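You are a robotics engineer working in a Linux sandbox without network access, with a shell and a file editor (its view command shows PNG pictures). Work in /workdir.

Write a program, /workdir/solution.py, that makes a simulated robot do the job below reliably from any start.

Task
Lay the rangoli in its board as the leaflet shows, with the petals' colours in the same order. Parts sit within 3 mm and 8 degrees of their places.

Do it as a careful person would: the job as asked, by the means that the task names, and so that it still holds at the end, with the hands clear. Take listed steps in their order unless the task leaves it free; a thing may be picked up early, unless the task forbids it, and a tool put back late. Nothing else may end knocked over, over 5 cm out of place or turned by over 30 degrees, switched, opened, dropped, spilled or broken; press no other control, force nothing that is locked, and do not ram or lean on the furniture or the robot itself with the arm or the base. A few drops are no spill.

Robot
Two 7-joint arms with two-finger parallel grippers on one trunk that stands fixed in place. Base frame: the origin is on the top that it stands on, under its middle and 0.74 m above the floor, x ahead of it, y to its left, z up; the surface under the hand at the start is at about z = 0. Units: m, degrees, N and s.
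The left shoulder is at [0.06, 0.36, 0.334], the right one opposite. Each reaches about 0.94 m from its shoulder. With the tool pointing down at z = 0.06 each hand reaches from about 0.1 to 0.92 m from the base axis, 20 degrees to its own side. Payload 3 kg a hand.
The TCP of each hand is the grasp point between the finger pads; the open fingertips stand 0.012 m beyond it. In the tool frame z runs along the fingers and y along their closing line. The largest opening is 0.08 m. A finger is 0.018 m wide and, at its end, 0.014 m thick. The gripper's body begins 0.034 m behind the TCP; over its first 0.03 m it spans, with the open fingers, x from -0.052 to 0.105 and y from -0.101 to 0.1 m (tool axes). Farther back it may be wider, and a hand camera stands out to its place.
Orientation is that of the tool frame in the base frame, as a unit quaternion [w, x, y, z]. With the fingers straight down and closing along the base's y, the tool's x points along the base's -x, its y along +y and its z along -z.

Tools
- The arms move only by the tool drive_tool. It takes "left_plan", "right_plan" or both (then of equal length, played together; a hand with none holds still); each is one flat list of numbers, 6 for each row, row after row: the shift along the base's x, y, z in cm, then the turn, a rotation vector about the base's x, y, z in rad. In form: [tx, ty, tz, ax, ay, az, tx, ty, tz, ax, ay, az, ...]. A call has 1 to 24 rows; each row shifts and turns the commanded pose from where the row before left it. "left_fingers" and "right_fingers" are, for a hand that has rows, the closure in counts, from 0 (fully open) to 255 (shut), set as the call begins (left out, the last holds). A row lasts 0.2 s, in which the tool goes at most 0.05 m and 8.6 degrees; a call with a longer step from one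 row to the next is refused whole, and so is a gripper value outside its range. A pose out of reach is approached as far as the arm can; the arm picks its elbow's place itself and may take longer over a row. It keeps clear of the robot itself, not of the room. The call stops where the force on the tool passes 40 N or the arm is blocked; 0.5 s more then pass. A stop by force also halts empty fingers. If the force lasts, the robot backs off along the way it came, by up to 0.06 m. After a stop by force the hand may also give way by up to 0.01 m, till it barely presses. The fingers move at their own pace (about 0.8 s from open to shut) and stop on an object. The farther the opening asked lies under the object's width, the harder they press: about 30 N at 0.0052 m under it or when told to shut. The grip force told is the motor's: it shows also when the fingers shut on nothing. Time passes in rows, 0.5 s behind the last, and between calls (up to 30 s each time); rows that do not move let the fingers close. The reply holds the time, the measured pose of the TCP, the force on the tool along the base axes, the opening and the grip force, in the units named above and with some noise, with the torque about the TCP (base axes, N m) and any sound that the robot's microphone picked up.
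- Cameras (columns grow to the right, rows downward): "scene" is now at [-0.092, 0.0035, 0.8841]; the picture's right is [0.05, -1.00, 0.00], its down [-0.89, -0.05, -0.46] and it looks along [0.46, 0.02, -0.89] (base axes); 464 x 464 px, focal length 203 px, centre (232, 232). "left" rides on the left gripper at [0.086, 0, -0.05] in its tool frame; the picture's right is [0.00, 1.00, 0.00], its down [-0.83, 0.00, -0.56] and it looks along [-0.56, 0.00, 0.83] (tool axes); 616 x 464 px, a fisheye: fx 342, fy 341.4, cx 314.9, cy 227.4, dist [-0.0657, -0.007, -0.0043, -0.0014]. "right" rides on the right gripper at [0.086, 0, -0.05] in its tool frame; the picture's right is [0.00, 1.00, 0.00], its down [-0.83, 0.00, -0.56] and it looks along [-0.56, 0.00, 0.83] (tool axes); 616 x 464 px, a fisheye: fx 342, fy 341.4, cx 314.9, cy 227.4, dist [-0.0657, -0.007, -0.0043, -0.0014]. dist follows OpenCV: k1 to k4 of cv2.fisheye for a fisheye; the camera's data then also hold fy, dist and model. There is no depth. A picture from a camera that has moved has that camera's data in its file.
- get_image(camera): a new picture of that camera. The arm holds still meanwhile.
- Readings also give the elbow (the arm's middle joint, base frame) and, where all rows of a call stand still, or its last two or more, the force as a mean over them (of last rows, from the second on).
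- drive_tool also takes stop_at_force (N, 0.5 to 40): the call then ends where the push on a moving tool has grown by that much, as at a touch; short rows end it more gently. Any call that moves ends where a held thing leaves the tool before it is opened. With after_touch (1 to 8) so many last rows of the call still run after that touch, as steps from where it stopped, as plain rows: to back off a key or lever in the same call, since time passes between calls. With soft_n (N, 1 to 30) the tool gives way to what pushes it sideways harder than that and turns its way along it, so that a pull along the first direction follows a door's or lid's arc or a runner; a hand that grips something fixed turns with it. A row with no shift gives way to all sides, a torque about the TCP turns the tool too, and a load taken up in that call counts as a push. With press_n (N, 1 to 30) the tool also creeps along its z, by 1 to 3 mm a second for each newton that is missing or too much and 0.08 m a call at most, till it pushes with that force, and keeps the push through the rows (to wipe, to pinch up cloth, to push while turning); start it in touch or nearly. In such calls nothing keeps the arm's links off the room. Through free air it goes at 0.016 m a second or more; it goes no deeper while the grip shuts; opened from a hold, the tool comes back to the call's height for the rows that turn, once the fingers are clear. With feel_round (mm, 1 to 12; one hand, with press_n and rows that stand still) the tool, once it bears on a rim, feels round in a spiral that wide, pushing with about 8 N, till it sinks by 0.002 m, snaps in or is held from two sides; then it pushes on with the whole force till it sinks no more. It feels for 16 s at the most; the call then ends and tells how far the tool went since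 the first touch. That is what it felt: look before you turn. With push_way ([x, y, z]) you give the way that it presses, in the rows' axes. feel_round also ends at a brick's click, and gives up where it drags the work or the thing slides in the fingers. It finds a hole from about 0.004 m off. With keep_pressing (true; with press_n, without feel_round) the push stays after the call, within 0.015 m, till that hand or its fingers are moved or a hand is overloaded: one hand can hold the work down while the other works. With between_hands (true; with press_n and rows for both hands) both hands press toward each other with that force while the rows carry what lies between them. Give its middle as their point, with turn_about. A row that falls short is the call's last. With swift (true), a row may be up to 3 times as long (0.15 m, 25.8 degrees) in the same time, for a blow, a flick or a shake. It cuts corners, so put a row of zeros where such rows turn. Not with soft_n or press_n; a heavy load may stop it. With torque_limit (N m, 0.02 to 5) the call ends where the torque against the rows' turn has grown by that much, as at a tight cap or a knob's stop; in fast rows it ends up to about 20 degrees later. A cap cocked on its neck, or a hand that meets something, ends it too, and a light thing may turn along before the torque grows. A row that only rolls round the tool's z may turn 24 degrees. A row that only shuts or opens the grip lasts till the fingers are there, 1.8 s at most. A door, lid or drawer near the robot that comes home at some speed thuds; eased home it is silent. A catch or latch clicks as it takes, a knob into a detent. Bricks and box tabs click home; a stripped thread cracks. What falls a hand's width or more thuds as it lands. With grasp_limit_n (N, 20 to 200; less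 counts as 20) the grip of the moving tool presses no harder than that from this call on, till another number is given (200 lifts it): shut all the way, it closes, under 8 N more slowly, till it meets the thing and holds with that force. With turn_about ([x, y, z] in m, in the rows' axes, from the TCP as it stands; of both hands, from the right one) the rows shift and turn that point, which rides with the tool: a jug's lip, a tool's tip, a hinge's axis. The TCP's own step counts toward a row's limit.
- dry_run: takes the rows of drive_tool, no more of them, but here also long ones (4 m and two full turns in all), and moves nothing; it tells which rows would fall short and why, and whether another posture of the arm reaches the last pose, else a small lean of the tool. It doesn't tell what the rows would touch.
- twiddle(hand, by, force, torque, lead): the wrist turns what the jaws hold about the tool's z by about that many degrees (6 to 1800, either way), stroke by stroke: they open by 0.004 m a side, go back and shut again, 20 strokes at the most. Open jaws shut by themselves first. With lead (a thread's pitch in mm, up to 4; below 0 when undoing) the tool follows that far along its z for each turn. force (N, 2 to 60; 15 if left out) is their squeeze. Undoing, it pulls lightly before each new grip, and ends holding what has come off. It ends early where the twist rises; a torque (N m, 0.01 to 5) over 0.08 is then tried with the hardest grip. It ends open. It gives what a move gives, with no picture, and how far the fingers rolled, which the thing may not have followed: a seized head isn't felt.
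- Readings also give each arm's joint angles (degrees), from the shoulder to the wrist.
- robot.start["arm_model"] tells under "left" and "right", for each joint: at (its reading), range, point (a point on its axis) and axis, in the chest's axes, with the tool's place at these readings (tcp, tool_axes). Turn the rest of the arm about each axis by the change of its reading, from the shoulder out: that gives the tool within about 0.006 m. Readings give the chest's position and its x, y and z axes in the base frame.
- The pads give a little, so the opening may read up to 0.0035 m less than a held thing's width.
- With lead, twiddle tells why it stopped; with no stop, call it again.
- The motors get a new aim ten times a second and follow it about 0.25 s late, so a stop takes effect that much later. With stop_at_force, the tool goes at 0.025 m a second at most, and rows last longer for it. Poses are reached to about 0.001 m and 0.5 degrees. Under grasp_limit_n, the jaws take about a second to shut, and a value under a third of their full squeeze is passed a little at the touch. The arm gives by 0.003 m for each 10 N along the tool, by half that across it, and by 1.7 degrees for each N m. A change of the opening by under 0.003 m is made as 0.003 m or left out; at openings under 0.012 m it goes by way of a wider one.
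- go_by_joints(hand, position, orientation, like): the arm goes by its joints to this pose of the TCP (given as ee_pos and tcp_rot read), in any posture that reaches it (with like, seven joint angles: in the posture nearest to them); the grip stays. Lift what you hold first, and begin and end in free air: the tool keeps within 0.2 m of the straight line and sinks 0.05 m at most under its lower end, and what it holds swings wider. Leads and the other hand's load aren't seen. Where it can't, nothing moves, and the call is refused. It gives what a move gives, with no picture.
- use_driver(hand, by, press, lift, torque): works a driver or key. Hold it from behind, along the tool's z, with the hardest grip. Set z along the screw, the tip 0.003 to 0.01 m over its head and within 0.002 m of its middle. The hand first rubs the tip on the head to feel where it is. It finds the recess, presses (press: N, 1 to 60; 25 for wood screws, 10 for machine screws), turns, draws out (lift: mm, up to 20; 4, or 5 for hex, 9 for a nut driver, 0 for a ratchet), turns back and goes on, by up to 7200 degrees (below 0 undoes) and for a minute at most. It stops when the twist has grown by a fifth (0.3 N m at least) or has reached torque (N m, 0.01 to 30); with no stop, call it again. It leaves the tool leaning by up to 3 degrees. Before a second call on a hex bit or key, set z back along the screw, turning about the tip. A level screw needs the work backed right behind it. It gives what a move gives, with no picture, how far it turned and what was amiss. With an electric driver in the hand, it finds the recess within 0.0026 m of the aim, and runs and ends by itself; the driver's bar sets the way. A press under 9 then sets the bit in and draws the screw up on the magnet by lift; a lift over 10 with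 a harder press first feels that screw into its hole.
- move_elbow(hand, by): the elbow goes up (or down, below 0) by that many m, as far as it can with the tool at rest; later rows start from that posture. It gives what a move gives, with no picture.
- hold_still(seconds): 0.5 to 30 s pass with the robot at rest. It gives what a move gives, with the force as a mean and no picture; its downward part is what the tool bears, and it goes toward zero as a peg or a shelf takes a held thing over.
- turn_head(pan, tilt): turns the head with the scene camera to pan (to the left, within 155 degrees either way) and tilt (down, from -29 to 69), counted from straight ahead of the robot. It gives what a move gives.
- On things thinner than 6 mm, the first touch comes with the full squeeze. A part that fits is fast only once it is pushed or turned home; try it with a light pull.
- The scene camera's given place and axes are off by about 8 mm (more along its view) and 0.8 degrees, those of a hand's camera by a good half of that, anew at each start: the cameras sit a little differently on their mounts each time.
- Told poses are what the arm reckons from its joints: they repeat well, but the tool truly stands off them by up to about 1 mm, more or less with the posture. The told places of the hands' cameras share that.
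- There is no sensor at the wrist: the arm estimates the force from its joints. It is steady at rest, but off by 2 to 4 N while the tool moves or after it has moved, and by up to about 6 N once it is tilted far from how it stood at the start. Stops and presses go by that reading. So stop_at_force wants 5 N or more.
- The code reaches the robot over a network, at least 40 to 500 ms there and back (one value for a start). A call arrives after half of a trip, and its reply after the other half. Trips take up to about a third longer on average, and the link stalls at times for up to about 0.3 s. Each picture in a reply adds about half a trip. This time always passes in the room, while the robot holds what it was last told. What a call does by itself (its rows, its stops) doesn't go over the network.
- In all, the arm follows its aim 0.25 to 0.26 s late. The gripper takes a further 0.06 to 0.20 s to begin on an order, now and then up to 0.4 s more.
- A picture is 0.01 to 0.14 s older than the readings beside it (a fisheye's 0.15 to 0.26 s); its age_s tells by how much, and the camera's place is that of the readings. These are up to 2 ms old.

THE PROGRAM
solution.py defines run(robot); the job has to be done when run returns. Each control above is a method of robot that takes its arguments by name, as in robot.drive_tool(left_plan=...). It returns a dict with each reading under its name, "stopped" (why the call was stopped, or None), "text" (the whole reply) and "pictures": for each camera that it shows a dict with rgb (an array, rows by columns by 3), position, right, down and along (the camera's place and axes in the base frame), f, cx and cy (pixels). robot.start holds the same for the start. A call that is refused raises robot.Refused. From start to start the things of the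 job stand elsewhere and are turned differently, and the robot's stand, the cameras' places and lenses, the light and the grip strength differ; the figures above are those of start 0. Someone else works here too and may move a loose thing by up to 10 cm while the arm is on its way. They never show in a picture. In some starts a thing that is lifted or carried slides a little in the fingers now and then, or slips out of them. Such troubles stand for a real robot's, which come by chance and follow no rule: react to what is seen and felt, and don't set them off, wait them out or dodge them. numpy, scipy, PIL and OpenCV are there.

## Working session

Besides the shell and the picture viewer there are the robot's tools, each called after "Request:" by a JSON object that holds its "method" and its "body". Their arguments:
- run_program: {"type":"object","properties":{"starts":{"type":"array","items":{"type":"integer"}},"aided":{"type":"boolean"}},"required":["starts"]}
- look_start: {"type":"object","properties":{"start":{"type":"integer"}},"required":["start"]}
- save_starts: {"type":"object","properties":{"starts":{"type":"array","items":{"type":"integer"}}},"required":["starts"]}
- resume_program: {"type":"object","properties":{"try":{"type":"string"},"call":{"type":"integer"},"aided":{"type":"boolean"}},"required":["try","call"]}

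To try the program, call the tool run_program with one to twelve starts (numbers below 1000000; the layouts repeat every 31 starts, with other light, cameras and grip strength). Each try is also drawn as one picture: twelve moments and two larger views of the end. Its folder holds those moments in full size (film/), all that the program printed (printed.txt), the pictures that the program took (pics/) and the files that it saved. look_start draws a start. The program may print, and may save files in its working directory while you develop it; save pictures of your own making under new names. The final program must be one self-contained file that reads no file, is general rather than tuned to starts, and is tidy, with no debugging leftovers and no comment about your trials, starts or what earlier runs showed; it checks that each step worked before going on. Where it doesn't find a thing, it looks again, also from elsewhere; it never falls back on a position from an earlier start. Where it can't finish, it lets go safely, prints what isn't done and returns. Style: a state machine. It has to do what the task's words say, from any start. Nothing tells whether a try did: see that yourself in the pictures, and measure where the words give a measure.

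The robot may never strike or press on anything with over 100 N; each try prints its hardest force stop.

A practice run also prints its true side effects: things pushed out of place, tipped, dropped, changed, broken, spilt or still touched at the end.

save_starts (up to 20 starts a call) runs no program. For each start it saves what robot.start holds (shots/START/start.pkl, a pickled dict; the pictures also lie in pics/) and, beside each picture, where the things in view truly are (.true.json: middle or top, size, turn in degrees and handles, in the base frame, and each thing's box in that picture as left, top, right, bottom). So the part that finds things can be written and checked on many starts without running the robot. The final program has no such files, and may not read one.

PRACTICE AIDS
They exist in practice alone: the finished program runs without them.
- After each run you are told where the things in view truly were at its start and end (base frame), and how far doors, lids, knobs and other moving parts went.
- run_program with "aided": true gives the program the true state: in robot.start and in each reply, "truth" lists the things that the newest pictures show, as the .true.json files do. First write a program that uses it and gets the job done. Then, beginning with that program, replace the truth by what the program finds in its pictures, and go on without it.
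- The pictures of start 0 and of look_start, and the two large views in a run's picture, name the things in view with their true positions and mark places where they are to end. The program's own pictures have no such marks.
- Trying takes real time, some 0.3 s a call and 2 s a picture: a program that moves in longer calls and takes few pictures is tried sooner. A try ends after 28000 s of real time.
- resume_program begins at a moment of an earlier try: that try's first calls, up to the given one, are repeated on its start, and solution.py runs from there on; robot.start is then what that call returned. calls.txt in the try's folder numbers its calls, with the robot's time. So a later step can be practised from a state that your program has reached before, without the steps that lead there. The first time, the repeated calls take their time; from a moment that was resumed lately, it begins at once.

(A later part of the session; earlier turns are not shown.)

```bash
cd /workdir && ls && cmp solution.py rangoli.py && echo same && wc -l src/*.py solution.py && cat src/i_job.py
```

```text
__pycache__
build.sh
dev_a.py
dev_aligns.py
dev_ba.py
dev_body.py
dev_catch.py
dev_chk.py
dev_common.py
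dev_data.py
dev_drops.py
dev_e.py
dev_eval.py
dev_exp.py
dev_find.py
dev_fit.py
dev_fit6.py
dev_held.py
dev_inject.py
dev_kin.py
dev_log.py
dev_old_aided.py
dev_pics.py
dev_plan.py
dev_probe.py
dev_ref.py
dev_run.py
dev_shape.py
dev_shape2.py
dev_show.sh
dev_slips.py
dev_sub.py
dev_t.py
dev_t2.py
dev_t3.py
dev_t4.py
dev_t5.py
dev_tum.py
pics
rangoli.py
runs
shots
solution.py
src
start0
same
   111 src/a_geometry.py
   130 src/b_robot.py
   169 src/c_things.py
    82 src/d_view.py
   410 src/e_planner.py
   184 src/f_board.py
   300 src/g_parts.py
    93 src/g_tumbled.py
    98 src/h_arms.py
   517 src/i_job.py
  2094 solution.py
  4188 total


# ---------------------------------------------------------------- the job

MOST_SETBACKS, MOST_SURVEYS = 60, 5
EMPTY_WIDTH = 0.012
ANY_SIDE, THREE_SIDES = range(0, 360, 30), (range(0, 120, 30), range(120, 240, 30), range(240, 360, 30))
STEEP, ASLANT = (25, 10, -5), (-10, 0, 10, 25)      # tilts of the tool for a look; at 25 degrees it is straight down


class GiveUp(Exception):
    pass


class Job:
    """The state machine. Each state is a method that returns the next one.

    stand_back -> find_board -> calibrate -> read_leaflet -> survey -> choose, and then for each part
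    approach -> grasp -> bring -> align -> lower -> release -> check -> choose; at the end inspect -> finish.
    A step that has not worked leads back to choose, if need be by way of divert or dropped. For a part that is
    lacking, choose leads to search, examine or survey.
    """

    def __init__(self, robot):
        self.arms, self.world = Arms(robot), World()
        self.planner = Planner(self.world, self.arms.joints, self.arms.can_take)
        self.cameras = {hand: (np.eye(4), 1) for hand in HANDS}
        self.hand = "right"                 # the one at work; the other is parked
        self.slots = []
        self.spots = self.bare = None       # places round the board, and which of them have been seen bare
        self.errand = None
        self.holding = False                # whether the errand's part is in the fingers
        self.grip = None                    # the tool in that part's frame
        self.target = None                  # the tool pose that sets it down
        self.catches = 0                    # how often it has caught on something on the way down
        self.shift = np.zeros(2)            # of its aim, away from where it has caught
        self.doubt = None                   # a place that wants another look
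        self.looks = []                     # the pictures of the last survey or search
        self.setbacks = self.surveys = 0

    def run(self):
        state = self.stand_back
        while state:
            try:
                state = state()
            except (GiveUp, self.arms.robot.Refused) as trouble:
                print(f"Giving up: {trouble}")
                state = None if state == self.finish else self.finish

    def setback(self, what, then):
        print(what)
        self.setbacks += 1
        if self.setbacks > MOST_SETBACKS:
            raise GiveUp("too many setbacks")
        return then

    # ------------------------------------------------------------ moving and looking

    def rise(self, hand, height):
        """Takes a hand straight up, if it is lower than that."""
        aim = self.arms.aim[hand]
        if aim[2, 3] < height - 0.002:
            self.arms.drive(hand, (raised(aim, height - aim[2, 3]), 0.12))

    def travel(self, hand, goal, load=None):
        """Brings an arm into a posture, after parking the other. Returns whether it got there."""
        if hand != self.hand:
            if not self.travel(self.hand, PARKED):
                return False
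            self.hand = hand
        for lift in (0, 0.05):
            self.rise(hand, self.arms.aim[hand][2, 3] + lift)
            route = self.planner.route(hand, goal, self.arms.width(hand), load)
            if route and all(self.arms.swing(hand, joints) for joints in route):
                return True
            if self.holding and self.arms.reading["stopped"]:
                break
        return False

    def visit(self, target, distance, yaws=ANY_SIDE, tilts=STEEP, hands=HANDS):
        """Brings the camera of the nearest hand that can to where it looks at a target."""
        for hand in sorted(hands, key=lambda hand: np.linalg.norm(target - SHOULDER[hand]) - 0.2 * (hand == self.hand)):
            joints = self.planner.viewpoint(hand, target, distance, yaws, tilts)
            if joints is not None and self.travel(hand, joints):
                return True
        return False

    def picture(self):
        return self.arms.view(self.hand).correct(*self.cameras[self.hand])

    def follow_board(self, view):
        """The board as this picture shows it, or None. If it has been moved, so have the parts on it."""
        world = self.world
        board = measure_board(view, world.board)
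        if board is None:
            board = locate_board(view, world.board, 0.12)
        slack = 0.002 + 0.016 * np.linalg.norm(view.place - world.board[:3, 3])
        if board is not None and np.abs(carry(board, BOARD_DOTS) - carry(world.board, BOARD_DOTS))[:, :2].max() > slack:
            print("The board has been moved")
            for part in world.parts:
                if apart(part.frame, world.board) < BOARD_RADIUS:
                    part.frame = levelled(board) @ np.linalg.inv(world.board) @ part.frame
            world.board = levelled(board)
        return board

    def observe(self, view=None):
        """Brings the world up to date with a picture. Returns the parts that it shows."""
        view, world = view or self.picture(), self.world
        if apart(view.tool, world.board) < BOARD_RADIUS:
            board = self.follow_board(view)
            if board is not None:
                view.frame = world.board @ np.linalg.inv(board) @ view.frame
        mug = spot_mug(view, world)
        if mug is not None:
            world.mug = mug
        self.bare |= looks_bare(view, world, self.spots)
        before = list(world.parts)
        seen = recognise(view, world)
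        discover(view, world, kinds_of(self.open_slots()), seen)
        for part in before:
            if part not in world.parts and any(slot.takes(part) for slot in self.lacking()):
                self.doubt = part.frame
        return seen

    def unconfirmed(self, slots):
        """Looks at the board, from here and then from other sides. Returns the slots that no picture shows filled."""
        world = self.world
        for yaws in (None, *THREE_SIDES):
            places = [world.board @ slot.on_board for slot in slots]
            if slots and (yaws is None or self.visit((0.4 * world.board + 0.6 * places[0])[:3, 3], 0.2, yaws, ASLANT)):
                for part in world.parts:
                    if any(slot.takes(part) and apart(part.frame, place) < 0.01 for slot, place in zip(slots, places)):
                        part.seen_from = np.inf
                for part in self.observe():
                    for slot in [slot for slot in slots if slot.holds(part, world.board)]:
                        part.frame, part.seen_from = world.board @ slot.on_board, 0
                        slots = [other for other in slots if other is not slot]
        return slots

    def measure_grip(self, view):
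        """Notes how the held part sits in the fingers. Returns whether that is well enough to lay it."""
        expected = view.tool @ np.linalg.inv(self.grip)
        held = fit_held(view, self.errand.part, expected)
        if held is None:
            return False
        if self.catches:
            tipped = (held - expected)[:2, 2]           # a rim pushes up the side that meets it
            self.shift += 0.001 * tipped / max(np.linalg.norm(tipped), 0.04)
        self.grip = np.linalg.inv(held) @ view.tool
        off = self.errand.pick.grip.on_part @ np.linalg.inv(self.grip)
        return lean_of(off) < 7 and -0.0045 < off[2, 3] < 0.002 and np.linalg.norm(off[:2, 3]) < 0.005

    def is_empty(self):
        """Whether the part has left the fingers."""
        if self.arms.reading["stopped"]:
            self.arms.wait(0.5)
        return self.arms.width(self.hand) < EMPTY_WIDTH

    # ------------------------------------------------------------ what is left to do

    def open_slots(self):
        return [slot for slot in self.slots if not any(slot.holds(part, self.world.board) for part in self.world.parts)]

    def loose_parts(self):
        return [part for part in self.world.parts if not any(slot.holds(part, self.world.board) for slot in self.slots)]

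    def lacking(self):
        """The slots of whose kind too few parts are known."""
        return [slot for slot in self.slots
                if sum(map(slot.takes, self.world.parts)) < sum(map(slot.takes, self.slots))]

    # ------------------------------------------------------------ states: getting to know the table

    def stand_back(self):
        for hand in HANDS:
            self.rise(hand, 0.36)
        for hand in HANDS:
            self.hand = hand
            if not self.travel(hand, PARKED):
                raise GiveUp(f"the {hand} arm cannot get out of the way")
        return self.find_board

    def overviews(self):
        """Pictures of the whole table: from the head, then from high above with the hands."""
        yield self.arms.view("scene")
        for pan in (0, 35, -35):
            self.arms.robot.turn_head(pan=pan, tilt=62)
            yield self.arms.view("scene")
        for x, y in grid((0.3, 0.5), (0.2, -0.2)):
            if self.visit(np.array([x, y, 0]), 0.55):
                yield self.picture()

    def find_board(self):
        world = self.world
        for view in self.overviews():
            if world.board is None:
                world.board = spot_board(view, pose(x=0.4), 0.45)
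            if world.leaflet is None:
                world.leaflet = spot_leaflet(view, pose(x=0.55), (0.2, 0.5, 0, 24))
            if world.board is not None and world.leaflet is not None:
                world.unknown_below = MUG_HEIGHT + 0.01
                spots = spread_of((0.38, 0.38, 0), (0.02, 0.02, 1))
                self.spots = spots[np.linalg.norm(spots, axis=1) < 0.38] + world.board[:3, 3]
                self.bare = np.zeros(len(self.spots), bool)
                return self.calibrate
        raise GiveUp("the board or the leaflet is not to be seen")

    def calibrate(self):
        """Looks at the board from several sides with each hand, to learn where its camera truly sits."""
        world = self.world
        for hand in HANDS:
            views = []
            heading = np.degrees(np.arctan2(*(world.board[:3, 3] - SHOULDER[hand])[1::-1]))
            for distance, turn in ((0.3, 180), (0.25, 90), (0.22, -20), (0.3, 45), (0.25, 135), (0.3, -60), (0.35, 90)):
                yaws = heading + MIRROR[hand] * turn + np.array([0, 30, -30])
                if len(views) < 3 and self.visit(world.board[:3, 3], distance, yaws, hands=[hand]):
                    view = self.picture()
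                    board = locate_board(view, world.board, 0.12)
                    if board is not None:
                        views = [(other, seen) for other, seen in views if apart(seen, board) < 0.03] + [(view, board)]
                        world.board = levelled(board)
            if len(views) < 2:
                return self.setback(f"The {hand} hand has had no good look at the board", self.calibrate)
            mount, world.board = calibrate(views, world.board)
            self.cameras[hand] = mount, colour_gains(views)
        return self.read_leaflet

    def read_leaflet(self):
        world = self.world
        for distance, turn in ((0.22, 0), (0.26, 25), (0.26, -25), (0.32, 0), (0.18, 0)):
            target = carry(world.leaflet @ PAGE, PANELS[-1:, :3] * [1, 1, 0])[0]
            if self.visit(target, distance, yaw_of(world.leaflet) + turn + np.array([0, 25, -25]), (-20, -5)):
                view = self.picture()
                leaflet = spot_leaflet(view, world.leaflet, (0.1, 0.1, 0, 8))
                if leaflet is not None:
                    world.leaflet, self.slots = leaflet, read_design(view, leaflet) or []
                if self.slots:
                    world.board = world.board @ pose(yaw=-60 * round((yaw_of(world.board) + 30 - yaw_of(leaflet)) / 60))
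                    print("The leaflet's petals, anticlockwise:", ", ".join(slot.colour for slot in self.slots[2:]))
                    return self.survey
        raise GiveUp("the leaflet cannot be read")

    def survey(self):
        """Looks over the table from above, each time from where most of it is still unseen."""
        world, arms = self.world, self.arms
        self.surveys += 1
        if self.surveys > MOST_SURVEYS:
            raise GiveUp("a part is missing or out of reach")
        cells = grid(np.arange(0.03, 0.72, 0.025), np.arange(-0.85, 0.86, 0.025), [0.01])
        cells = cells[(np.linalg.norm(cells - world.board[:3, 3], axis=1) < 0.66)
                      & (to_trunk(cells) > 0.015) & (world.to_leaflet(cells) > 0.015)]
        unseen, height = np.ones(len(cells), bool), 0.36 - 0.03 * self.surveys
        world.parts, self.looks = [part for part in world.parts if not part.tumbled], []
        for part in self.loose_parts():
            part.seen_from = np.inf
        for hand, share in ((self.hand, cells[:, 1] * MIRROR[self.hand] < 0), (OTHER[self.hand], True)):
            lookouts = np.reshape(self.planner.lookouts(hand, height), (-1, 7))
            nearest_first = lookouts[np.argsort(joint_distance(lookouts, arms.joints(hand)))]
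            if not any(self.travel(hand, joints) for joints in nearest_first[:3]):
                continue
            view = self.picture()
            mount = np.linalg.inv(view.tool) @ view.frame
            covers = np.array([overlooks(view, world, cells, tool_pose(hand, joints) @ mount) for joints in lookouts])
            while True:
                if view:
                    self.observe(view)
                    self.looks.append(view)
                    unseen &= ~overlooks(view, world, cells, view.frame)
                gains = (covers & unseen & share).sum(1)
                best = (gains / (1 + 0.3 * joint_distance(lookouts, arms.joints(hand)))).argmax()
                if gains[best] < 4:
                    break
                covers[best] = False
                view = self.travel(hand, lookouts[best]) and self.picture()
        world.unknown_below = 0
        self.planner.failed.clear()
        print("To be laid:", ", ".join(map(str, self.loose_parts())))
        return self.choose

    def search(self):
        """Looks round a doubtful place; from further sides as long as a part is lacking."""
        target = levelled(self.doubt, 0.01)[:3, 3]
        self.looks = []
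        for yaws, tilts in ((ANY_SIDE, STEEP), *((yaws, ASLANT) for yaws in THREE_SIDES)):
            if self.visit(target, 0.25, yaws, tilts):
                self.looks.append(self.picture())
                self.observe(self.looks[-1])
                if not self.lacking():
                    break
        self.doubt = None
        return self.choose

    def examine(self):
        """A lacking part may have tumbled. Where its colour has shown, it is looked at from three sides."""
        looks, self.looks, world = self.looks, [], self.world
        for shape, colour in kinds_of(self.lacking()):
            for place in odd_places(looks, world, shape, colour):
                if (shape, colour) not in kinds_of(self.lacking()):
                    break
                views = [self.picture() for yaws in THREE_SIDES if self.visit(place, 0.2, yaws, ASLANT)]
                for view in views:
                    self.observe(view)
                if len(views) > 1 and (shape, colour) in kinds_of(self.lacking()):
                    part = fit_tumbled(views, world, shape, colour, place)
                    if part:
                        print(f"The {part} has tumbled")
                        world.parts.append(part)
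        return self.choose

    # ------------------------------------------------------------ states: laying one part

    def best_errand(self, parts, slots):
        """The best way to lay one of some parts; else to bring it, or what hems it in, to where it can be taken."""
        planner, spots = self.planner, self.spots[self.bare, :2]
        errand = cheapest(planner.laying(part, slots, self.hand) for part in parts)
        if errand and errand.cost > AWKWARD:
            return cheapest([errand, planner.shifting(errand.part, self.open_slots(), spots)])
        loose = self.loose_parts()
        gaps = {other: gap_between(other, parts) + 0.025 * (other not in loose) for other in self.world.parts
                if other not in parts and (other in loose or not other.shape.round)}
        for group in (parts, *([other] for other in sorted(gaps, key=gaps.get) if gaps[other] < 0.055)):
            errand = errand or cheapest(planner.shifting(part, self.open_slots(), spots) for part in group)
        return errand

    def choose(self):
        """Picks the next errand. Stray parts go first, the topmost of them; then the parts in the leaflet's order."""
        open_slots, loose = self.open_slots(), self.loose_parts()
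        if self.doubt is not None:
            return self.search
        if not open_slots:
            return self.inspect
        if self.looks and self.lacking():
            return self.examine
        due = [slot for slot in open_slots if slot.shape is open_slots[0].shape]
        strays = [part for part in loose if part.tumbled or self.world.on_board(part)]
        strays.sort(key=lambda part: -part.posts()[0, 3])
        tasks = [([part], due if len(strays) < 2 else []) for part in strays]
        tasks.append(([part for part in loose if part not in strays and any(slot.takes(part) for slot in due)], due))
        self.errand = next(filter(None, (self.best_errand(*task) for task in tasks)), None)
        return self.approach if self.errand else self.survey

    def approach(self):
        """Goes to above the part and makes sure from close by that it lies as expected."""
        errand, part = self.errand, self.errand.part
        if not self.travel(errand.hand, errand.pick_joints):
            self.planner.failed.append((errand.hand, errand.pick.top, errand.pick_joints))
            return self.setback(f"The hand cannot get to the {part}", self.choose)
        self.looks = []
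        if part.tumbled:
            return self.grasp
        expected, was_loose, part.seen_from = part.frame, part in self.loose_parts(), np.inf
        if part not in self.observe():
            self.world.parts = [other for other in self.world.parts if other is not part]
            self.planner.failed.append((errand.hand, errand.pick.top, errand.pick_joints))
            self.doubt = expected if self.lacking() else None
            return self.setback(f"The {part} is not where it was", self.choose)
        if was_loose and part not in self.loose_parts():
            return self.setback(f"The {part} lies in its place already", self.choose)
        errand.pick = self.planner.pick_reach(errand.hand, part, errand.pick.grip)
        if errand.pick is None or apart(part.frame, expected) > 0.012:
            return self.setback(f"The {part} has to be taken in another way", self.choose)
        return self.grasp

    def grasp(self):
        arms, hand, part, pick = self.arms, self.hand, self.errand.part, self.errand.pick
        top = arms.aim[hand]
        if not arms.in_reach(hand, pick.tool):
            self.planner.failed.append((hand, pick.tool, arms.joints(hand)))
            return self.setback(f"The hand cannot get down to the {part}", self.choose)
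        arms.drive(hand, (raised(pick.tool, 0.03), 0.025), (raised(pick.tool, 0.016), 0.025), (pick.tool, 0.015),
                   feeling=True, opening=pick.opening)
        if arms.tool(hand)[2, 3] < pick.tool[2, 3] + 0.003:
            arms.fingers(hand, 0)
            narrowest = EMPTY_WIDTH if part.tumbled else part.shape.width - 0.007
            if narrowest < arms.width(hand) < pick.grip.width + 0.005:
                self.holding, self.grip, self.catches, self.shift = True, pick.grip.on_part, 0, np.zeros(2)
                self.world.parts.remove(part)
                arms.drive(hand, (raised(arms.aim[hand], 0.03), 0.1), (top, 0.12))
                return self.bring
            arms.fingers(hand, pick.opening)
        arms.drive(hand, (raised(arms.aim[hand], 0.03), 0.1), (top, 0.12))
        self.planner.failed.append((hand, pick.tool, arms.joints(hand)))
        if part.tumbled:
            self.world.parts.remove(part)
        self.doubt = part.frame
        return self.setback(f"The fingers have not got hold of the {part}", self.choose)

    def bring(self):
        """Carries the part to above its goal."""
        errand, grip = self.errand, self.errand.pick.grip
        load = errand.part.balls()
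        load[:, :3] = carry(np.linalg.inv(grip.on_part), load[:, :3])
        for _ in range(4):
            if self.is_empty():
                return self.dropped
            joints, reach = self.planner.hover(self.hand, errand.part, grip, errand.goal)
            if reach is None:
                break
            if self.travel(self.hand, joints, load):
                self.target = reach.tool
                if not errand.slot:
                    self.grip = grip.on_part
                return self.align if errand.slot else self.lower
            if not self.is_empty():
                self.planner.failed.append((self.hand, reach.top, joints))
        return self.setback(f"There is no way to bring the {errand.part} to its place", self.divert)

    def align(self):
        """Measures the held part and its slot in one picture, and so where the tool has to go."""
        errand, part, world = self.errand, self.errand.part, self.world
        view = self.picture()
        well_held, board = self.measure_grip(view), self.follow_board(view)
        if not well_held:
            self.arms.wait(0.5)
        if self.is_empty():
            return self.dropped
        if board is None:
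            self.doubt = world.board
            return self.setback("The board is not to be seen", self.divert)
        if not well_held:
            return self.setback(f"The {part} has slid in the fingers", self.divert)
        goal, errand.goal = board @ errand.slot.on_board, world.board @ errand.slot.on_board
        dish = part.shape is LIGHT and fit_part(view, DISH, "red", (board @ pose(z=BOARD_TOP))[None], LYING)
        if dish:
            goal[:3, 3] += 0.7 * ((dish.frame @ pose(z=DISH_FLOOR)) - goal)[:3, 3]
        if part.shape.round:
            goal = goal @ pose(yaw=yaw_of(view.tool @ np.linalg.inv(self.grip)) - yaw_of(goal))
        self.target = pose(*self.shift) @ goal @ self.grip
        if apart(self.target, view.tool) > 0.035:
            return self.setback("The place has moved", self.bring)
        return self.lower

    def lower(self):
        """Feels its way down with the part. If that catches on a rim, it is lifted and measured once more."""
        arms, hand, target, errand = self.arms, self.hand, self.target, self.errand
        top = arms.aim[hand]
        if not arms.in_reach(hand, raised(target, 0.04), target):
            self.planner.failed.append((hand, target, arms.joints(hand)))
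            return self.setback(f"The hand cannot get down with the {errand.part}", self.bring)
        if arms.drive(hand, (raised(target, 0.045), 0.1), (raised(target, 0.025 if errand.slot else 0.04), 0.1)):
            arms.drive(hand, (raised(target, 0.012), 0.025), (raised(target, 0.007), 0.02), (target, 0.006),
                       feeling=True)
        short = arms.tool(hand)[2, 3] - target[2, 3]
        if self.is_empty():
            return self.dropped
        if short < (0.0013 if errand.slot else 0.03 if self.catches else 0.008):
            return self.release
        arms.drive(hand, (raised(arms.aim[hand], 0.03), 0.08), (top, 0.12))
        self.catches += 1
        return self.setback(f"The {errand.part} has caught on something",
                            self.align if errand.slot and self.catches < 3 else self.divert)

    def release(self):
        arms, hand, part = self.arms, self.hand, self.errand.part
        part.frame, part.seen_from = self.target @ np.linalg.inv(self.grip), np.inf
        arms.fingers(hand, arms.width(hand) + 0.008)
        self.holding = False
        if not part.tumbled:
            self.world.parts.append(part)
        self.rise(hand, max(CARRY_HEIGHT, arms.aim[hand][2, 3] + 0.06))
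        return self.check

    def check(self):
        part, slot = self.errand.part, self.errand.slot
        if slot is None:
            if part not in self.observe():
                self.doubt = part.frame
            return self.setback(f"The {part} has been set aside for a better grip", self.choose)
        if self.unconfirmed([slot]):
            return self.setback(f"The {slot} is not seen to lie right", self.choose)
        print(f"Laid: the {slot}")
        return self.choose

    def divert(self):
        """Gives up the errand's goal for a free spot on the table, or for where the part has come from."""
        errand, part = self.errand, self.errand.part
        self.planner.mishaps.append((self.hand, errand.goal @ errand.pick.grip.on_part))
        if not errand.slot:
            self.bare &= np.linalg.norm(self.spots - errand.goal[:3, 3], axis=1) > 0.08
        spots = self.planner.spots_for(part, self.spots[self.bare, :2], self.hand, [self.hand], errand.goal[:2, 3])
        held = self.arms.aim[self.hand] @ np.linalg.inv(errand.pick.grip.on_part)
        standing = errand.goal if part.tumbled else levelled(held)
        for goal in [moved_to(standing, spot, turn) for turn in (0, 45, -45) for spot in spots] + [part.frame]:
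            if apart(goal, errand.goal) > 0.01 and self.planner.hover(self.hand, part, errand.pick.grip, goal)[1]:
                errand.goal, errand.slot = goal, None
                return self.bring
        raise GiveUp(f"there is no place to put the {part} down")

    def dropped(self):
        self.holding, self.doubt = False, self.arms.tool(self.hand)
        self.rise(self.hand, CARRY_HEIGHT)
        self.arms.fingers(self.hand, FULL_OPENING)
        return self.setback(f"The {self.errand.part} has slipped out of the fingers", self.choose)

    # ------------------------------------------------------------ states: the end

    def inspect(self):
        """A last look at all the parts but the dish, which the tea light hides."""
        self.visit(self.world.board[:3, 3], 0.2)
        for slot in self.unconfirmed(self.slots[1:]):
            print(f"The {slot} is not seen to lie right")
        return self.setback("The rangoli has to be mended", self.choose) if self.open_slots() else self.finish

    def finish(self):
        arms, hand = self.arms, self.hand
        if self.holding:
            arms.drive(hand, (raised(arms.aim[hand], 0.015 - arms.aim[hand][2, 3]), 0.025), feeling=True)
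            arms.fingers(hand, arms.width(hand) + 0.008)
            self.holding = False
        self.rise(hand, CARRY_HEIGHT)
        self.travel(hand, PARKED)
        undone = ", ".join(map(str, self.open_slots())) if self.slots else "all of the rangoli"
        print(f"Not laid: {undone}" if undone else "The rangoli is laid")


def run(robot):
    Job(robot).run()
```

```bash
cd /workdir && cat src/a_geometry.py src/b_robot.py src/c_things.py
```

```text
"""Lay a rangoli in its board as the leaflet shows.

The job is a state machine (class Job). It finds the board, calibrates the hand
cameras on the board's dots, reads the leaflet, maps the loose parts and then
lays them in the leaflet's order: dish, tea light, small petals, large petals.
Lengths are in metres, angles in degrees, poses are 4 x 4 matrices in the base frame.
"""
import time
from dataclasses import dataclass
from functools import cache

import cv2
import numpy as np
from scipy.optimize import least_squares
from scipy.sparse.csgraph import dijkstra
from scipy.spatial.transform import Rotation


# ---------------------------------------------------------------- geometry

def spin(axis, degrees):
    """Rotation matrices about a coordinate axis."""
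    angle = np.radians(np.asarray(degrees, float))
    i, j = (axis + 1) % 3, (axis + 2) % 3
    matrix = np.zeros(angle.shape + (3, 3))
    matrix[..., axis, axis] = 1
    matrix[..., i, i] = matrix[..., j, j] = np.cos(angle)
    matrix[..., j, i] = np.sin(angle)
    matrix[..., i, j] = -np.sin(angle)
    return matrix


def join(place, axes):
    """Poses from places and rotation matrices."""
    shape = np.broadcast_shapes(np.shape(place)[:-1], np.shape(axes)[:-2])
    matrix = np.zeros(shape + (4, 4))
    matrix[..., :3, :3], matrix[..., :3, 3], matrix[..., 3, 3] = axes, place, 1
    return matrix


def pose(x=0.0, y=0.0, z=0.0, yaw=0.0, pitch=0.0, roll=0.0):
    place = np.stack(np.broadcast_arrays(x, y, z), -1)
    return join(place, spin(2, yaw) @ spin(1, pitch) @ spin(0, roll))


def carry(frame, points):
    """Points given in a frame (or in many frames), in the frame's parent."""
    return points @ np.swapaxes(frame[..., :3, :3], -1, -2) + frame[..., None, :3, 3]


def yaw_of(frame):
    return np.degrees(np.arctan2(frame[1, 0], frame[0, 0]))


def lean_of(frame):
    return np.degrees(np.arccos(np.clip(frame[2, 2], -1, 1)))


def wrap(degrees, period=360.0):
    return (degrees + period / 2) % period - period / 2


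def apart(first, second):
    """Distance of two poses as seen from above."""
    return float(np.linalg.norm(first[:2, 3] - second[:2, 3]))


def raised(frame, by):
    return pose(z=by) @ frame


def moved_to(frame, spot, turn):
    """A pose at the same height over another spot, turned about the vertical."""
    return join([*spot, frame[2, 3]], spin(2, turn) @ frame[:3, :3])


def levelled(frame, z=0.0):
    return pose(frame[0, 3], frame[1, 3], z, yaw_of(frame))


def grid(*axes):
    return np.stack(np.meshgrid(*axes, indexing="ij"), -1).reshape(-1, len(axes))


def circle(radius, z, count):
    angle = np.arange(count) * 2 * np.pi / count
    return np.stack([radius * np.cos(angle), radius * np.sin(angle), np.full(count, z)], -1)


def teardrop(half_length, swell, z, count, power=1.0, shift=0.0):
    """A petal's contour, anticlockwise from its tip, which points along x."""
    t = (np.arange(count) + 0.5) * 2 * np.pi / count
    return np.stack([shift + half_length * np.cos(t), swell * np.sin(t) * np.sin(t / 2) ** power,
                     np.full(count, z)], -1)


def to_posts(points, posts):
    """Distance of points from the nearest upright cylinder (rows of x, y, radius, top)."""
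    if not len(posts):
        return np.full(points.shape[:-1], np.inf)
    posts = np.asarray(posts)
    side = np.hypot(points[..., 0, None] - posts[:, 0], points[..., 1, None] - posts[:, 1]) - posts[:, 2]
    above = points[..., 2, None] - posts[:, 3]
    return np.where((side > 0) & (above > 0), np.hypot(side, above), np.maximum(side, above)).min(-1)


def to_box(points, low, high):
    out = np.maximum(low - points, points - high)
    return np.linalg.norm(np.maximum(out, 0), axis=-1) + np.minimum(out.max(-1), 0)


# ---------------------------------------------------------------- the robot's build

HANDS = ("left", "right")
OTHER = {"left": "right", "right": "left"}
MIRROR = {"left": -1, "right": 1}
SHOULDER = {"left": np.array([0.06, 0.36, 0.334]), "right": np.array([0.06, -0.36, 0.334])}
UPPER_ARM, ELBOW_OFFSET, FOREARM, WRIST_OFFSET, TOOL_LENGTH = 0.316, 0.0825, 0.384, 0.088, 0.207
JOINT_LOW = np.array([-135, -92, -120, 25, -157, -24, -202.0])
JOINT_HIGH = np.array([135, 92, 120, 167.5, 157, 172, 112.0])
FULL_OPENING, FINGERTIP, FINGER_HALF_WIDTH, PALM_DEPTH = 0.08, 0.0124, 0.009, 0.031
DOWNWARD = np.diag([-1.0, 1.0, -1.0, 1.0])          # tool axes with the camera on the -x side
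CAMERA_ON_TOOL = np.array([0.086, 0.0, -0.05])
SIGHT_LINE = spin(1, -25.0)[:, 2]                   # through the middle of what the fingers leave of its picture
KEEP_OUT = (0.065, 0.353, 0.092)                    # x, y and radius round a column that the controller forbids


def beads(link, first, last, radius, count):
    return [(link, *centre, radius) for centre in np.linspace(first, last, count)]


# The body as balls: link number, centre in that link's axes, radius.
LINK_BALLS = np.array(
    beads(0, (0, 0, -0.19), (0, 0, -0.07), 0.058, 4) + beads(0, (0, -0.03, 0), (0, -0.072, 0), 0.058, 2)
    + beads(1, (0, 0.03, 0), (0, 0.072, 0), 0.058, 2) + beads(1, (0, 0, 0.08), (0, 0, 0.2), 0.058, 4)
    + beads(2, (-0.0825, 0, -0.08), (0, 0.03, 0), 0.056, 3) + [(2, 0, 0.058, 0, 0.053)]
    + beads(3, (0, -0.02, 0), (0, -0.058, 0), 0.053, 2) + beads(3, (-0.06, -0.01, 0.05), (-0.0825, 0, 0.11), 0.056, 2)
    + beads(4, (0, 0, -0.23), (0, 0.02, -0.19), 0.055, 2) + beads(4, (0, 0.065, -0.15), (0, 0.085, -0.06), 0.035, 3)
    + beads(4, (0, 0.03, 0), (0, 0.08, 0), 0.05, 2)
    + [(5, 0, -0.005, 0, 0.048)] + beads(5, (-0.088, 0, -0.04), (-0.088, 0, 0.04), 0.047, 3))
PALM_BALLS = np.array(
    [(6, 0, 0, -0.135, 0.046), (6, 0.06, 0, -0.084, 0.012), (6, 0.093, 0, -0.067, 0.024)]
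    + beads(6, (0, -0.07, -0.125), (0, 0.07, -0.125), 0.028, 2)
    + beads(6, (0, -0.078, -0.082), (0, 0.078, -0.082), 0.029, 5)
    + beads(6, (0, -0.083, -0.054), (0, 0.083, -0.054), 0.022, 9)
    + beads(6, (-0.036, 0, -0.058), (-0.036, 0, -0.075), 0.02, 2))
BODY_BALLS = np.vstack([LINK_BALLS, PALM_BALLS])
BALL_LINK, BALL_RADIUS = BODY_BALLS[:, 0].astype(int), BODY_BALLS[:, 4]
FOLDING_PAIRS = np.nonzero(BALL_LINK[None] - np.maximum(BALL_LINK, 1)[:, None] >= 3)
FINGER_BALLS = np.array([(x, y, z, 0.004) for x in (-0.006, 0.006) for y in (0.004, 0.011) for z in (0.0084, -0.001)]
                        + [(0, 0.012, -0.014, 0.01), (0, 0.015, -0.027, 0.012)])


def hand_balls(opening):
    """Palm, camera and fingers in the tool frame: rows of centre and radius."""
    finger = FINGER_BALLS + [0, opening / 2, 0, 0]
    return np.vstack([PALM_BALLS[:, 1:], finger, finger * [1, -1, 1, 1]])


def link_frames(hand, joints):
    """Poses of the seven links; the last is the tool's."""
    joints = np.asarray(joints, float)
    axes = [spin(2, MIRROR[hand] * joints[..., 0])]
    for i in range(1, 7):
        axes.append(axes[-1] @ (spin(1, joints[..., i]) if i % 2 else spin(2, MIRROR[hand] * joints[..., i])))
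    shoulder = np.broadcast_to(SHOULDER[hand], joints.shape[:-1] + (3,))
    elbow = shoulder + axes[2] @ [ELBOW_OFFSET, 0, UPPER_ARM]
    wrist = elbow + axes[3] @ [-ELBOW_OFFSET, 0, FOREARM]
    tool = wrist + axes[5] @ [-WRIST_OFFSET, 0, TOOL_LENGTH]
    return join(np.stack([shoulder, shoulder, elbow, elbow, wrist, wrist, tool], -2), np.stack(axes, -3))


def tool_pose(hand, joints):
    return link_frames(hand, joints)[..., 6, :, :]


def body_centres(hand, joints):
    frames = link_frames(hand, joints)[..., BALL_LINK, :3, :]
    local = BODY_BALLS[:, 1:4] * [1, MIRROR[hand], 1]
    return np.einsum("...nij,nj->...ni", frames[..., :3], local) + frames[..., 3]


def postures(hand, tool):
    """Joint angles that reach a tool pose: closed form, for a sweep of the last joint."""
    side, last = MIRROR[hand], np.arange(JOINT_LOW[6], JOINT_HIGH[6], 1.5)
    x6, y6, z6 = np.moveaxis(tool[:3, :3] @ spin(2, -side * last), -1, 0)
    wrist = tool[:3, 3] - TOOL_LENGTH * z6 + WRIST_OFFSET * x6 - SHOULDER[hand]
    upper, fore = np.hypot(UPPER_ARM, ELBOW_OFFSET), np.hypot(FOREARM, ELBOW_OFFSET)
    found = []
    with np.errstate(invalid="ignore", divide="ignore"):
        q4 = (np.arccos(((wrist ** 2).sum(1) - upper ** 2 - fore ** 2) / (2 * upper * fore))
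              + np.arctan2(ELBOW_OFFSET, UPPER_ARM) + np.arctan2(ELBOW_OFFSET, FOREARM))
        along = ELBOW_OFFSET * np.sin(q4) + FOREARM + UPPER_ARM * np.cos(q4)
        across = ELBOW_OFFSET * (np.cos(q4) - 1) - UPPER_ARM * np.sin(q4)
        a, b = (wrist * z6).sum(1), -(wrist * x6).sum(1)
        for branch in (-1, 1):
            q6 = np.arctan2(b, a) + branch * np.arccos(along / np.hypot(a, b))
            z4 = np.cos(q6)[:, None] * z6 - np.sin(q6)[:, None] * x6
            x4 = (wrist - along[:, None] * z4) / across[:, None]
            y4 = np.cross(z4, x4)
            q5 = np.arctan2(-(y6 * x4).sum(1), (y6 * y4).sum(1))
            z3 = np.cos(q4)[:, None] * z4 - np.sin(q4)[:, None] * x4
            x3 = np.cross(y4, z3)
            for flip in (1, -1):
                found.append(np.degrees(np.stack([
                    side * np.arctan2(flip * z3[:, 1], flip * z3[:, 0]), flip * np.arccos(z3[:, 2]),
                    side * np.arctan2(flip * y4[:, 2], -flip * x3[:, 2]), q4, side * q5,
                    (q6 + np.pi / 2) % (2 * np.pi) - np.pi / 2, np.radians(last)], -1)))
        found = np.vstack(found)
        return found[((found >= JOINT_LOW) & (found <= JOINT_HIGH)).all(1)]


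def awkwardness(joints):
    """0 for an upright elbow and a plain wrist; it grows with twist and near the joints' stops."""
    room = np.minimum(joints - JOINT_LOW, JOINT_HIGH - joints)
    return ((np.clip(1 - room / 14, 0, None) ** 2).sum(-1) * 1.5
            + np.abs(joints[..., 4]) / 60 + np.abs(joints[..., 2]) / 90)


def joint_distance(first, second):
    return np.linalg.norm((first - second) * [1.5, 1.5, 1, 1.2, 0.8, 0.8, 0.5], axis=-1) / 150


def column_gap(tool, balls):
    """How far a hand stays outside of what is forbidden round the arms' columns."""
    centres = carry(tool, balls[:, :3])
    x, y, radius = KEEP_OUT
    return (np.hypot(centres[..., 0] - x, np.abs(centres[..., 1]) - y) - radius - balls[:, 3]).min(-1)


def to_trunk(points):
    """Distance from the arms' feet and the head's pole."""
    mirrored = np.concatenate([points[..., :1], np.abs(points[..., 1:2]), points[..., 2:]], -1)
    pole_x = -0.01 - 0.14 * np.clip(points[..., 2] - 0.1, 0, None)
    return np.min([to_posts(mirrored, [(0.06, 0.36, 0.072, 0.06), (0.06, 0.36, 0.06, 0.14), (0, 0, 0.05, 0.07)]),
                   to_box(mirrored, (-0.095, 0.265, 0), (0.06, 0.455, 0.03)),
                   to_box(mirrored, (-0.095, 0.295, 0), (0.05, 0.425, 0.11)),
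                   to_box(points, (-0.06, -0.03, 0.07), (0.065, 0.03, 0.115)),
                   np.hypot(points[..., 0] - pole_x, points[..., 1]) - 0.03], 0)


# ---------------------------------------------------------------- the things

BOARD_RADIUS, BOARD_TOP, RIM_TOP = 0.152, 0.017, 0.023
BOARD_DOTS = np.array([(radius * np.cos(angle), radius * np.sin(angle), 0.0187)
                       for sector in np.radians(np.arange(0, 360, 60))
                       for radius, angle in [(0.102, sector), (0.140, sector)]
                       + [(0.144, sector + 0.1 * step) for step in (-3, -2, -1, 1, 2, 3)]])
DISH_FLOOR, DISH_DOTS = 0.0143, circle(0.02315, 0.0211, 12)
LEAFLET_WIDTH, LEAFLET_DEPTH, LEAFLET_HEIGHT, LEAFLET_SLANT = 0.42, 0.193, 0.265, 28.0
MUG_RADIUS, MUG_WITH_HANDLE, MUG_HEIGHT = 0.043, 0.075, 0.081
WORKPLACE_HALF_WIDTH, CLUTTER_HEIGHT = 0.8, 0.22        # farther aside of the board, other people's things may stand
LEVEL = 2.8                                 # a part that seems to lean no more than this stands flat
PAGE = pose(pitch=LEAFLET_SLANT - 90)       # in the leaflet's frame; x runs up the page, y to its left


@dataclass(frozen=True, eq=False)
class Shape:
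    """A kind of part. Its frame lies in the middle of its underside, x towards a petal's tip."""
    name: str
    length: float
    width: float
    height: float
    waist: float        # where along x it is widest
    bare: float         # so much of its foot has to stand out of the fingers to go into its place
    posts: tuple        # upright cylinders that make it up: x, radius, top
    ring: float = 0.0   # distance of its pockets from the board's middle

    @property
    def round(self):
        return not self.ring

    def outline(self):
        if self.round:
            return circle(self.width / 2, 0, 72)
        return teardrop(self.length / 2, 0.635 * self.width, 0, 72, 0.88)

    def hull(self):
        x, _, top = self.posts[-1]
        return np.vstack([self.outline(), self.outline() + [0, 0, self.height], (x, 0, top)])


LARGE = Shape("large petal", 0.067, 0.038, 0.020, -0.011, 0.0075,
              ((-0.014, 0.0195, 0.022), (0.004, 0.0165, 0.022), (0.024, 0.009, 0.022)), 0.1055)
SMALL = Shape("small petal", 0.042, 0.024, 0.020, -0.007, 0.0075,
              ((-0.009, 0.0123, 0.022), (0.003, 0.0103, 0.022), (0.015, 0.006, 0.022)), 0.0595)
DISH = Shape("lamp dish", 0.052, 0.052, 0.020, 0.0, 0.0075, ((0.0, 0.026, 0.022),))
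LIGHT = Shape("tea light", 0.036, 0.036, 0.017, 0.0, 0.0092, ((0.0, 0.0185, 0.018), (0.0, 0.006, 0.035)))


@dataclass(eq=False)
class Part:
    shape: Shape
    colour: str
    frame: np.ndarray
    seen_from: float = 1.0      # distance of the camera that placed it; 0 once it is known to lie in its slot
    sureness: float = 1.0       # share of its marks that were found
    tumbled: bool = False       # it does not stand as it should, and its pose is known only roughly

    def __str__(self):
        return f"{self.colour} {self.shape.name}"

    def posts(self):
        x, radius, top = np.array(self.shape.posts).T
        centres = carry(self.frame, np.stack([x, 0 * x, top / 2], -1))
        leaning, upright = np.hypot(*self.frame[:2, 2]), abs(self.frame[2, 2])
        return np.column_stack([centres[:, :2], np.hypot(radius, leaning * top / 2),
                                centres[:, 2] + upright * top / 2 + leaning * radius])

    def balls(self):
        """Its lower half as balls in its own frame."""
        return np.array([(x, 0, radius, radius) for x, radius, _ in self.shape.posts])


@dataclass(eq=False)
class Slot:
    shape: Shape
    colour: str
    on_board: np.ndarray

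    def __str__(self):
        where = "in the middle" if self.shape.round else f"at {yaw_of(self.on_board):.0f} degrees"
        return f"{self.colour} {self.shape.name} {where}"

    def takes(self, part):
        return (part.shape, part.colour) == (self.shape, self.colour)

    def holds(self, part, board):
        """Whether the part lies in this slot, and all the way down."""
        off = np.linalg.inv(board @ self.on_board) @ part.frame
        x, y, z = (off @ pose(z=0.01))[:3, 3] - [0, 0, 0.01]
        return (self.takes(part) and not part.tumbled and np.hypot(x, y) < 0.0026 and z < 0.002 and lean_of(off) < LEVEL
                and (self.shape.round or abs(yaw_of(off)) < 7))


def posts_of(parts):
    return [post for part in parts for post in part.posts()]


def gap_between(part, others):
    """How much room there is between a part and the nearest of some others, as seen from above."""
    posts = part.posts()
    return (to_posts(posts[:, :3] * [1, 1, 0], posts_of(others)) - posts[:, 2]).min()


def kinds_of(slots):
    return list(dict.fromkeys((slot.shape, slot.colour) for slot in slots))


class World:
    """What is known to stand on the table, and how far balls keep clear of it."""

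    def __init__(self):
        self.board = None
        self.leaflet = None         # middle of its front foot; x runs to its back
        self.parts = []
        self.mug = None
        self.unknown_below = LEAFLET_HEIGHT + 0.02

    def on_board(self, part):
        return apart(part.frame, self.board) < BOARD_RADIUS + 0.005

    def foot_height(self, place, shape):
        """How high a part's underside lies if it stands at this place."""
        from_middle = np.linalg.norm(place[:2] - self.board[:2, 3])
        if from_middle > BOARD_RADIUS:
            return 0.0
        return BOARD_TOP + DISH_FLOOR * (shape is LIGHT and from_middle < DISH.width / 2)

    def to_leaflet(self, points):
        x, y, z = np.moveaxis((points - self.leaflet[:3, 3]) @ self.leaflet[:3, :3], -1, 0)
        face = np.max([x * PAGE[0, 2] + z * PAGE[2, 2], x - LEAFLET_DEPTH, z - LEAFLET_HEIGHT], 0)
        edge = np.abs(y) - LEAFLET_WIDTH / 2
        return np.where((face > 0) & (edge > 0), np.hypot(face, edge), np.maximum(face, edge))

    def to_tall(self, points):
        distance = to_posts(points, [] if self.mug is None else [(*self.mug[:2], MUG_WITH_HANDLE, MUG_HEIGHT)])
        if self.board is not None:
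            aside = np.abs(points[..., 1] - self.board[1, 3])
            distance = np.minimum(distance, np.maximum(WORKPLACE_HALF_WIDTH - aside, points[..., 2] - CLUTTER_HEIGHT))
        return distance if self.leaflet is None else np.minimum(distance, self.to_leaflet(points))

    def to_low(self, points, without=()):
        posts = posts_of(part for part in self.parts if part not in without)
        if self.board is not None:
            posts.append((*self.board[:2, 3], BOARD_RADIUS, RIM_TOP))
        return np.minimum(to_posts(points, posts), points[..., 2] - self.unknown_below)

    def hand_gap(self, tool, balls, without=()):
        """Clearance of the hand at tool poses; below 0 it is too near to something."""
        centres, radius = carry(tool, balls[:, :3]), balls[:, 3]
        trunk = np.minimum(np.hypot(centres[..., 0], centres[..., 1]) - 0.038, to_trunk(centres) - 0.004)
        margin = np.where(radius > 0.015, 0.003, 0.001)
        gap = np.min([self.to_low(centres, without) - margin, self.to_tall(centres) - 0.008, trunk], 0)
        return np.minimum((gap - radius).min(-1), column_gap(tool, balls))

    def arm_gap(self, hand, joints, other_joints):
        """Clearance of an arm's links from the things, the trunk, each other and the other arm."""
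        centres = body_centres(hand, joints)
        first, second = FOLDING_PAIRS
        folded = (np.linalg.norm(centres[..., first, :] - centres[..., second, :], axis=-1)
                  - BALL_RADIUS[first] - BALL_RADIUS[second]).min(-1)
        outer, radius = centres[..., BALL_LINK >= 2, :], BALL_RADIUS[BALL_LINK >= 2]
        other = body_centres(OTHER[hand], other_joints)
        to_other = (np.linalg.norm(outer[..., None, :] - other, axis=-1) - BALL_RADIUS).min(-1) - 0.03
        things = np.minimum(self.to_tall(outer) - 0.02, outer[..., 2] - self.unknown_below - 0.07)
        things = np.where(BALL_LINK[BALL_LINK >= 2] < 6, things, np.inf)
        return np.minimum(folded - 0.025, (np.min([things, to_other, to_trunk(outer)], 0) - radius).min(-1))
```

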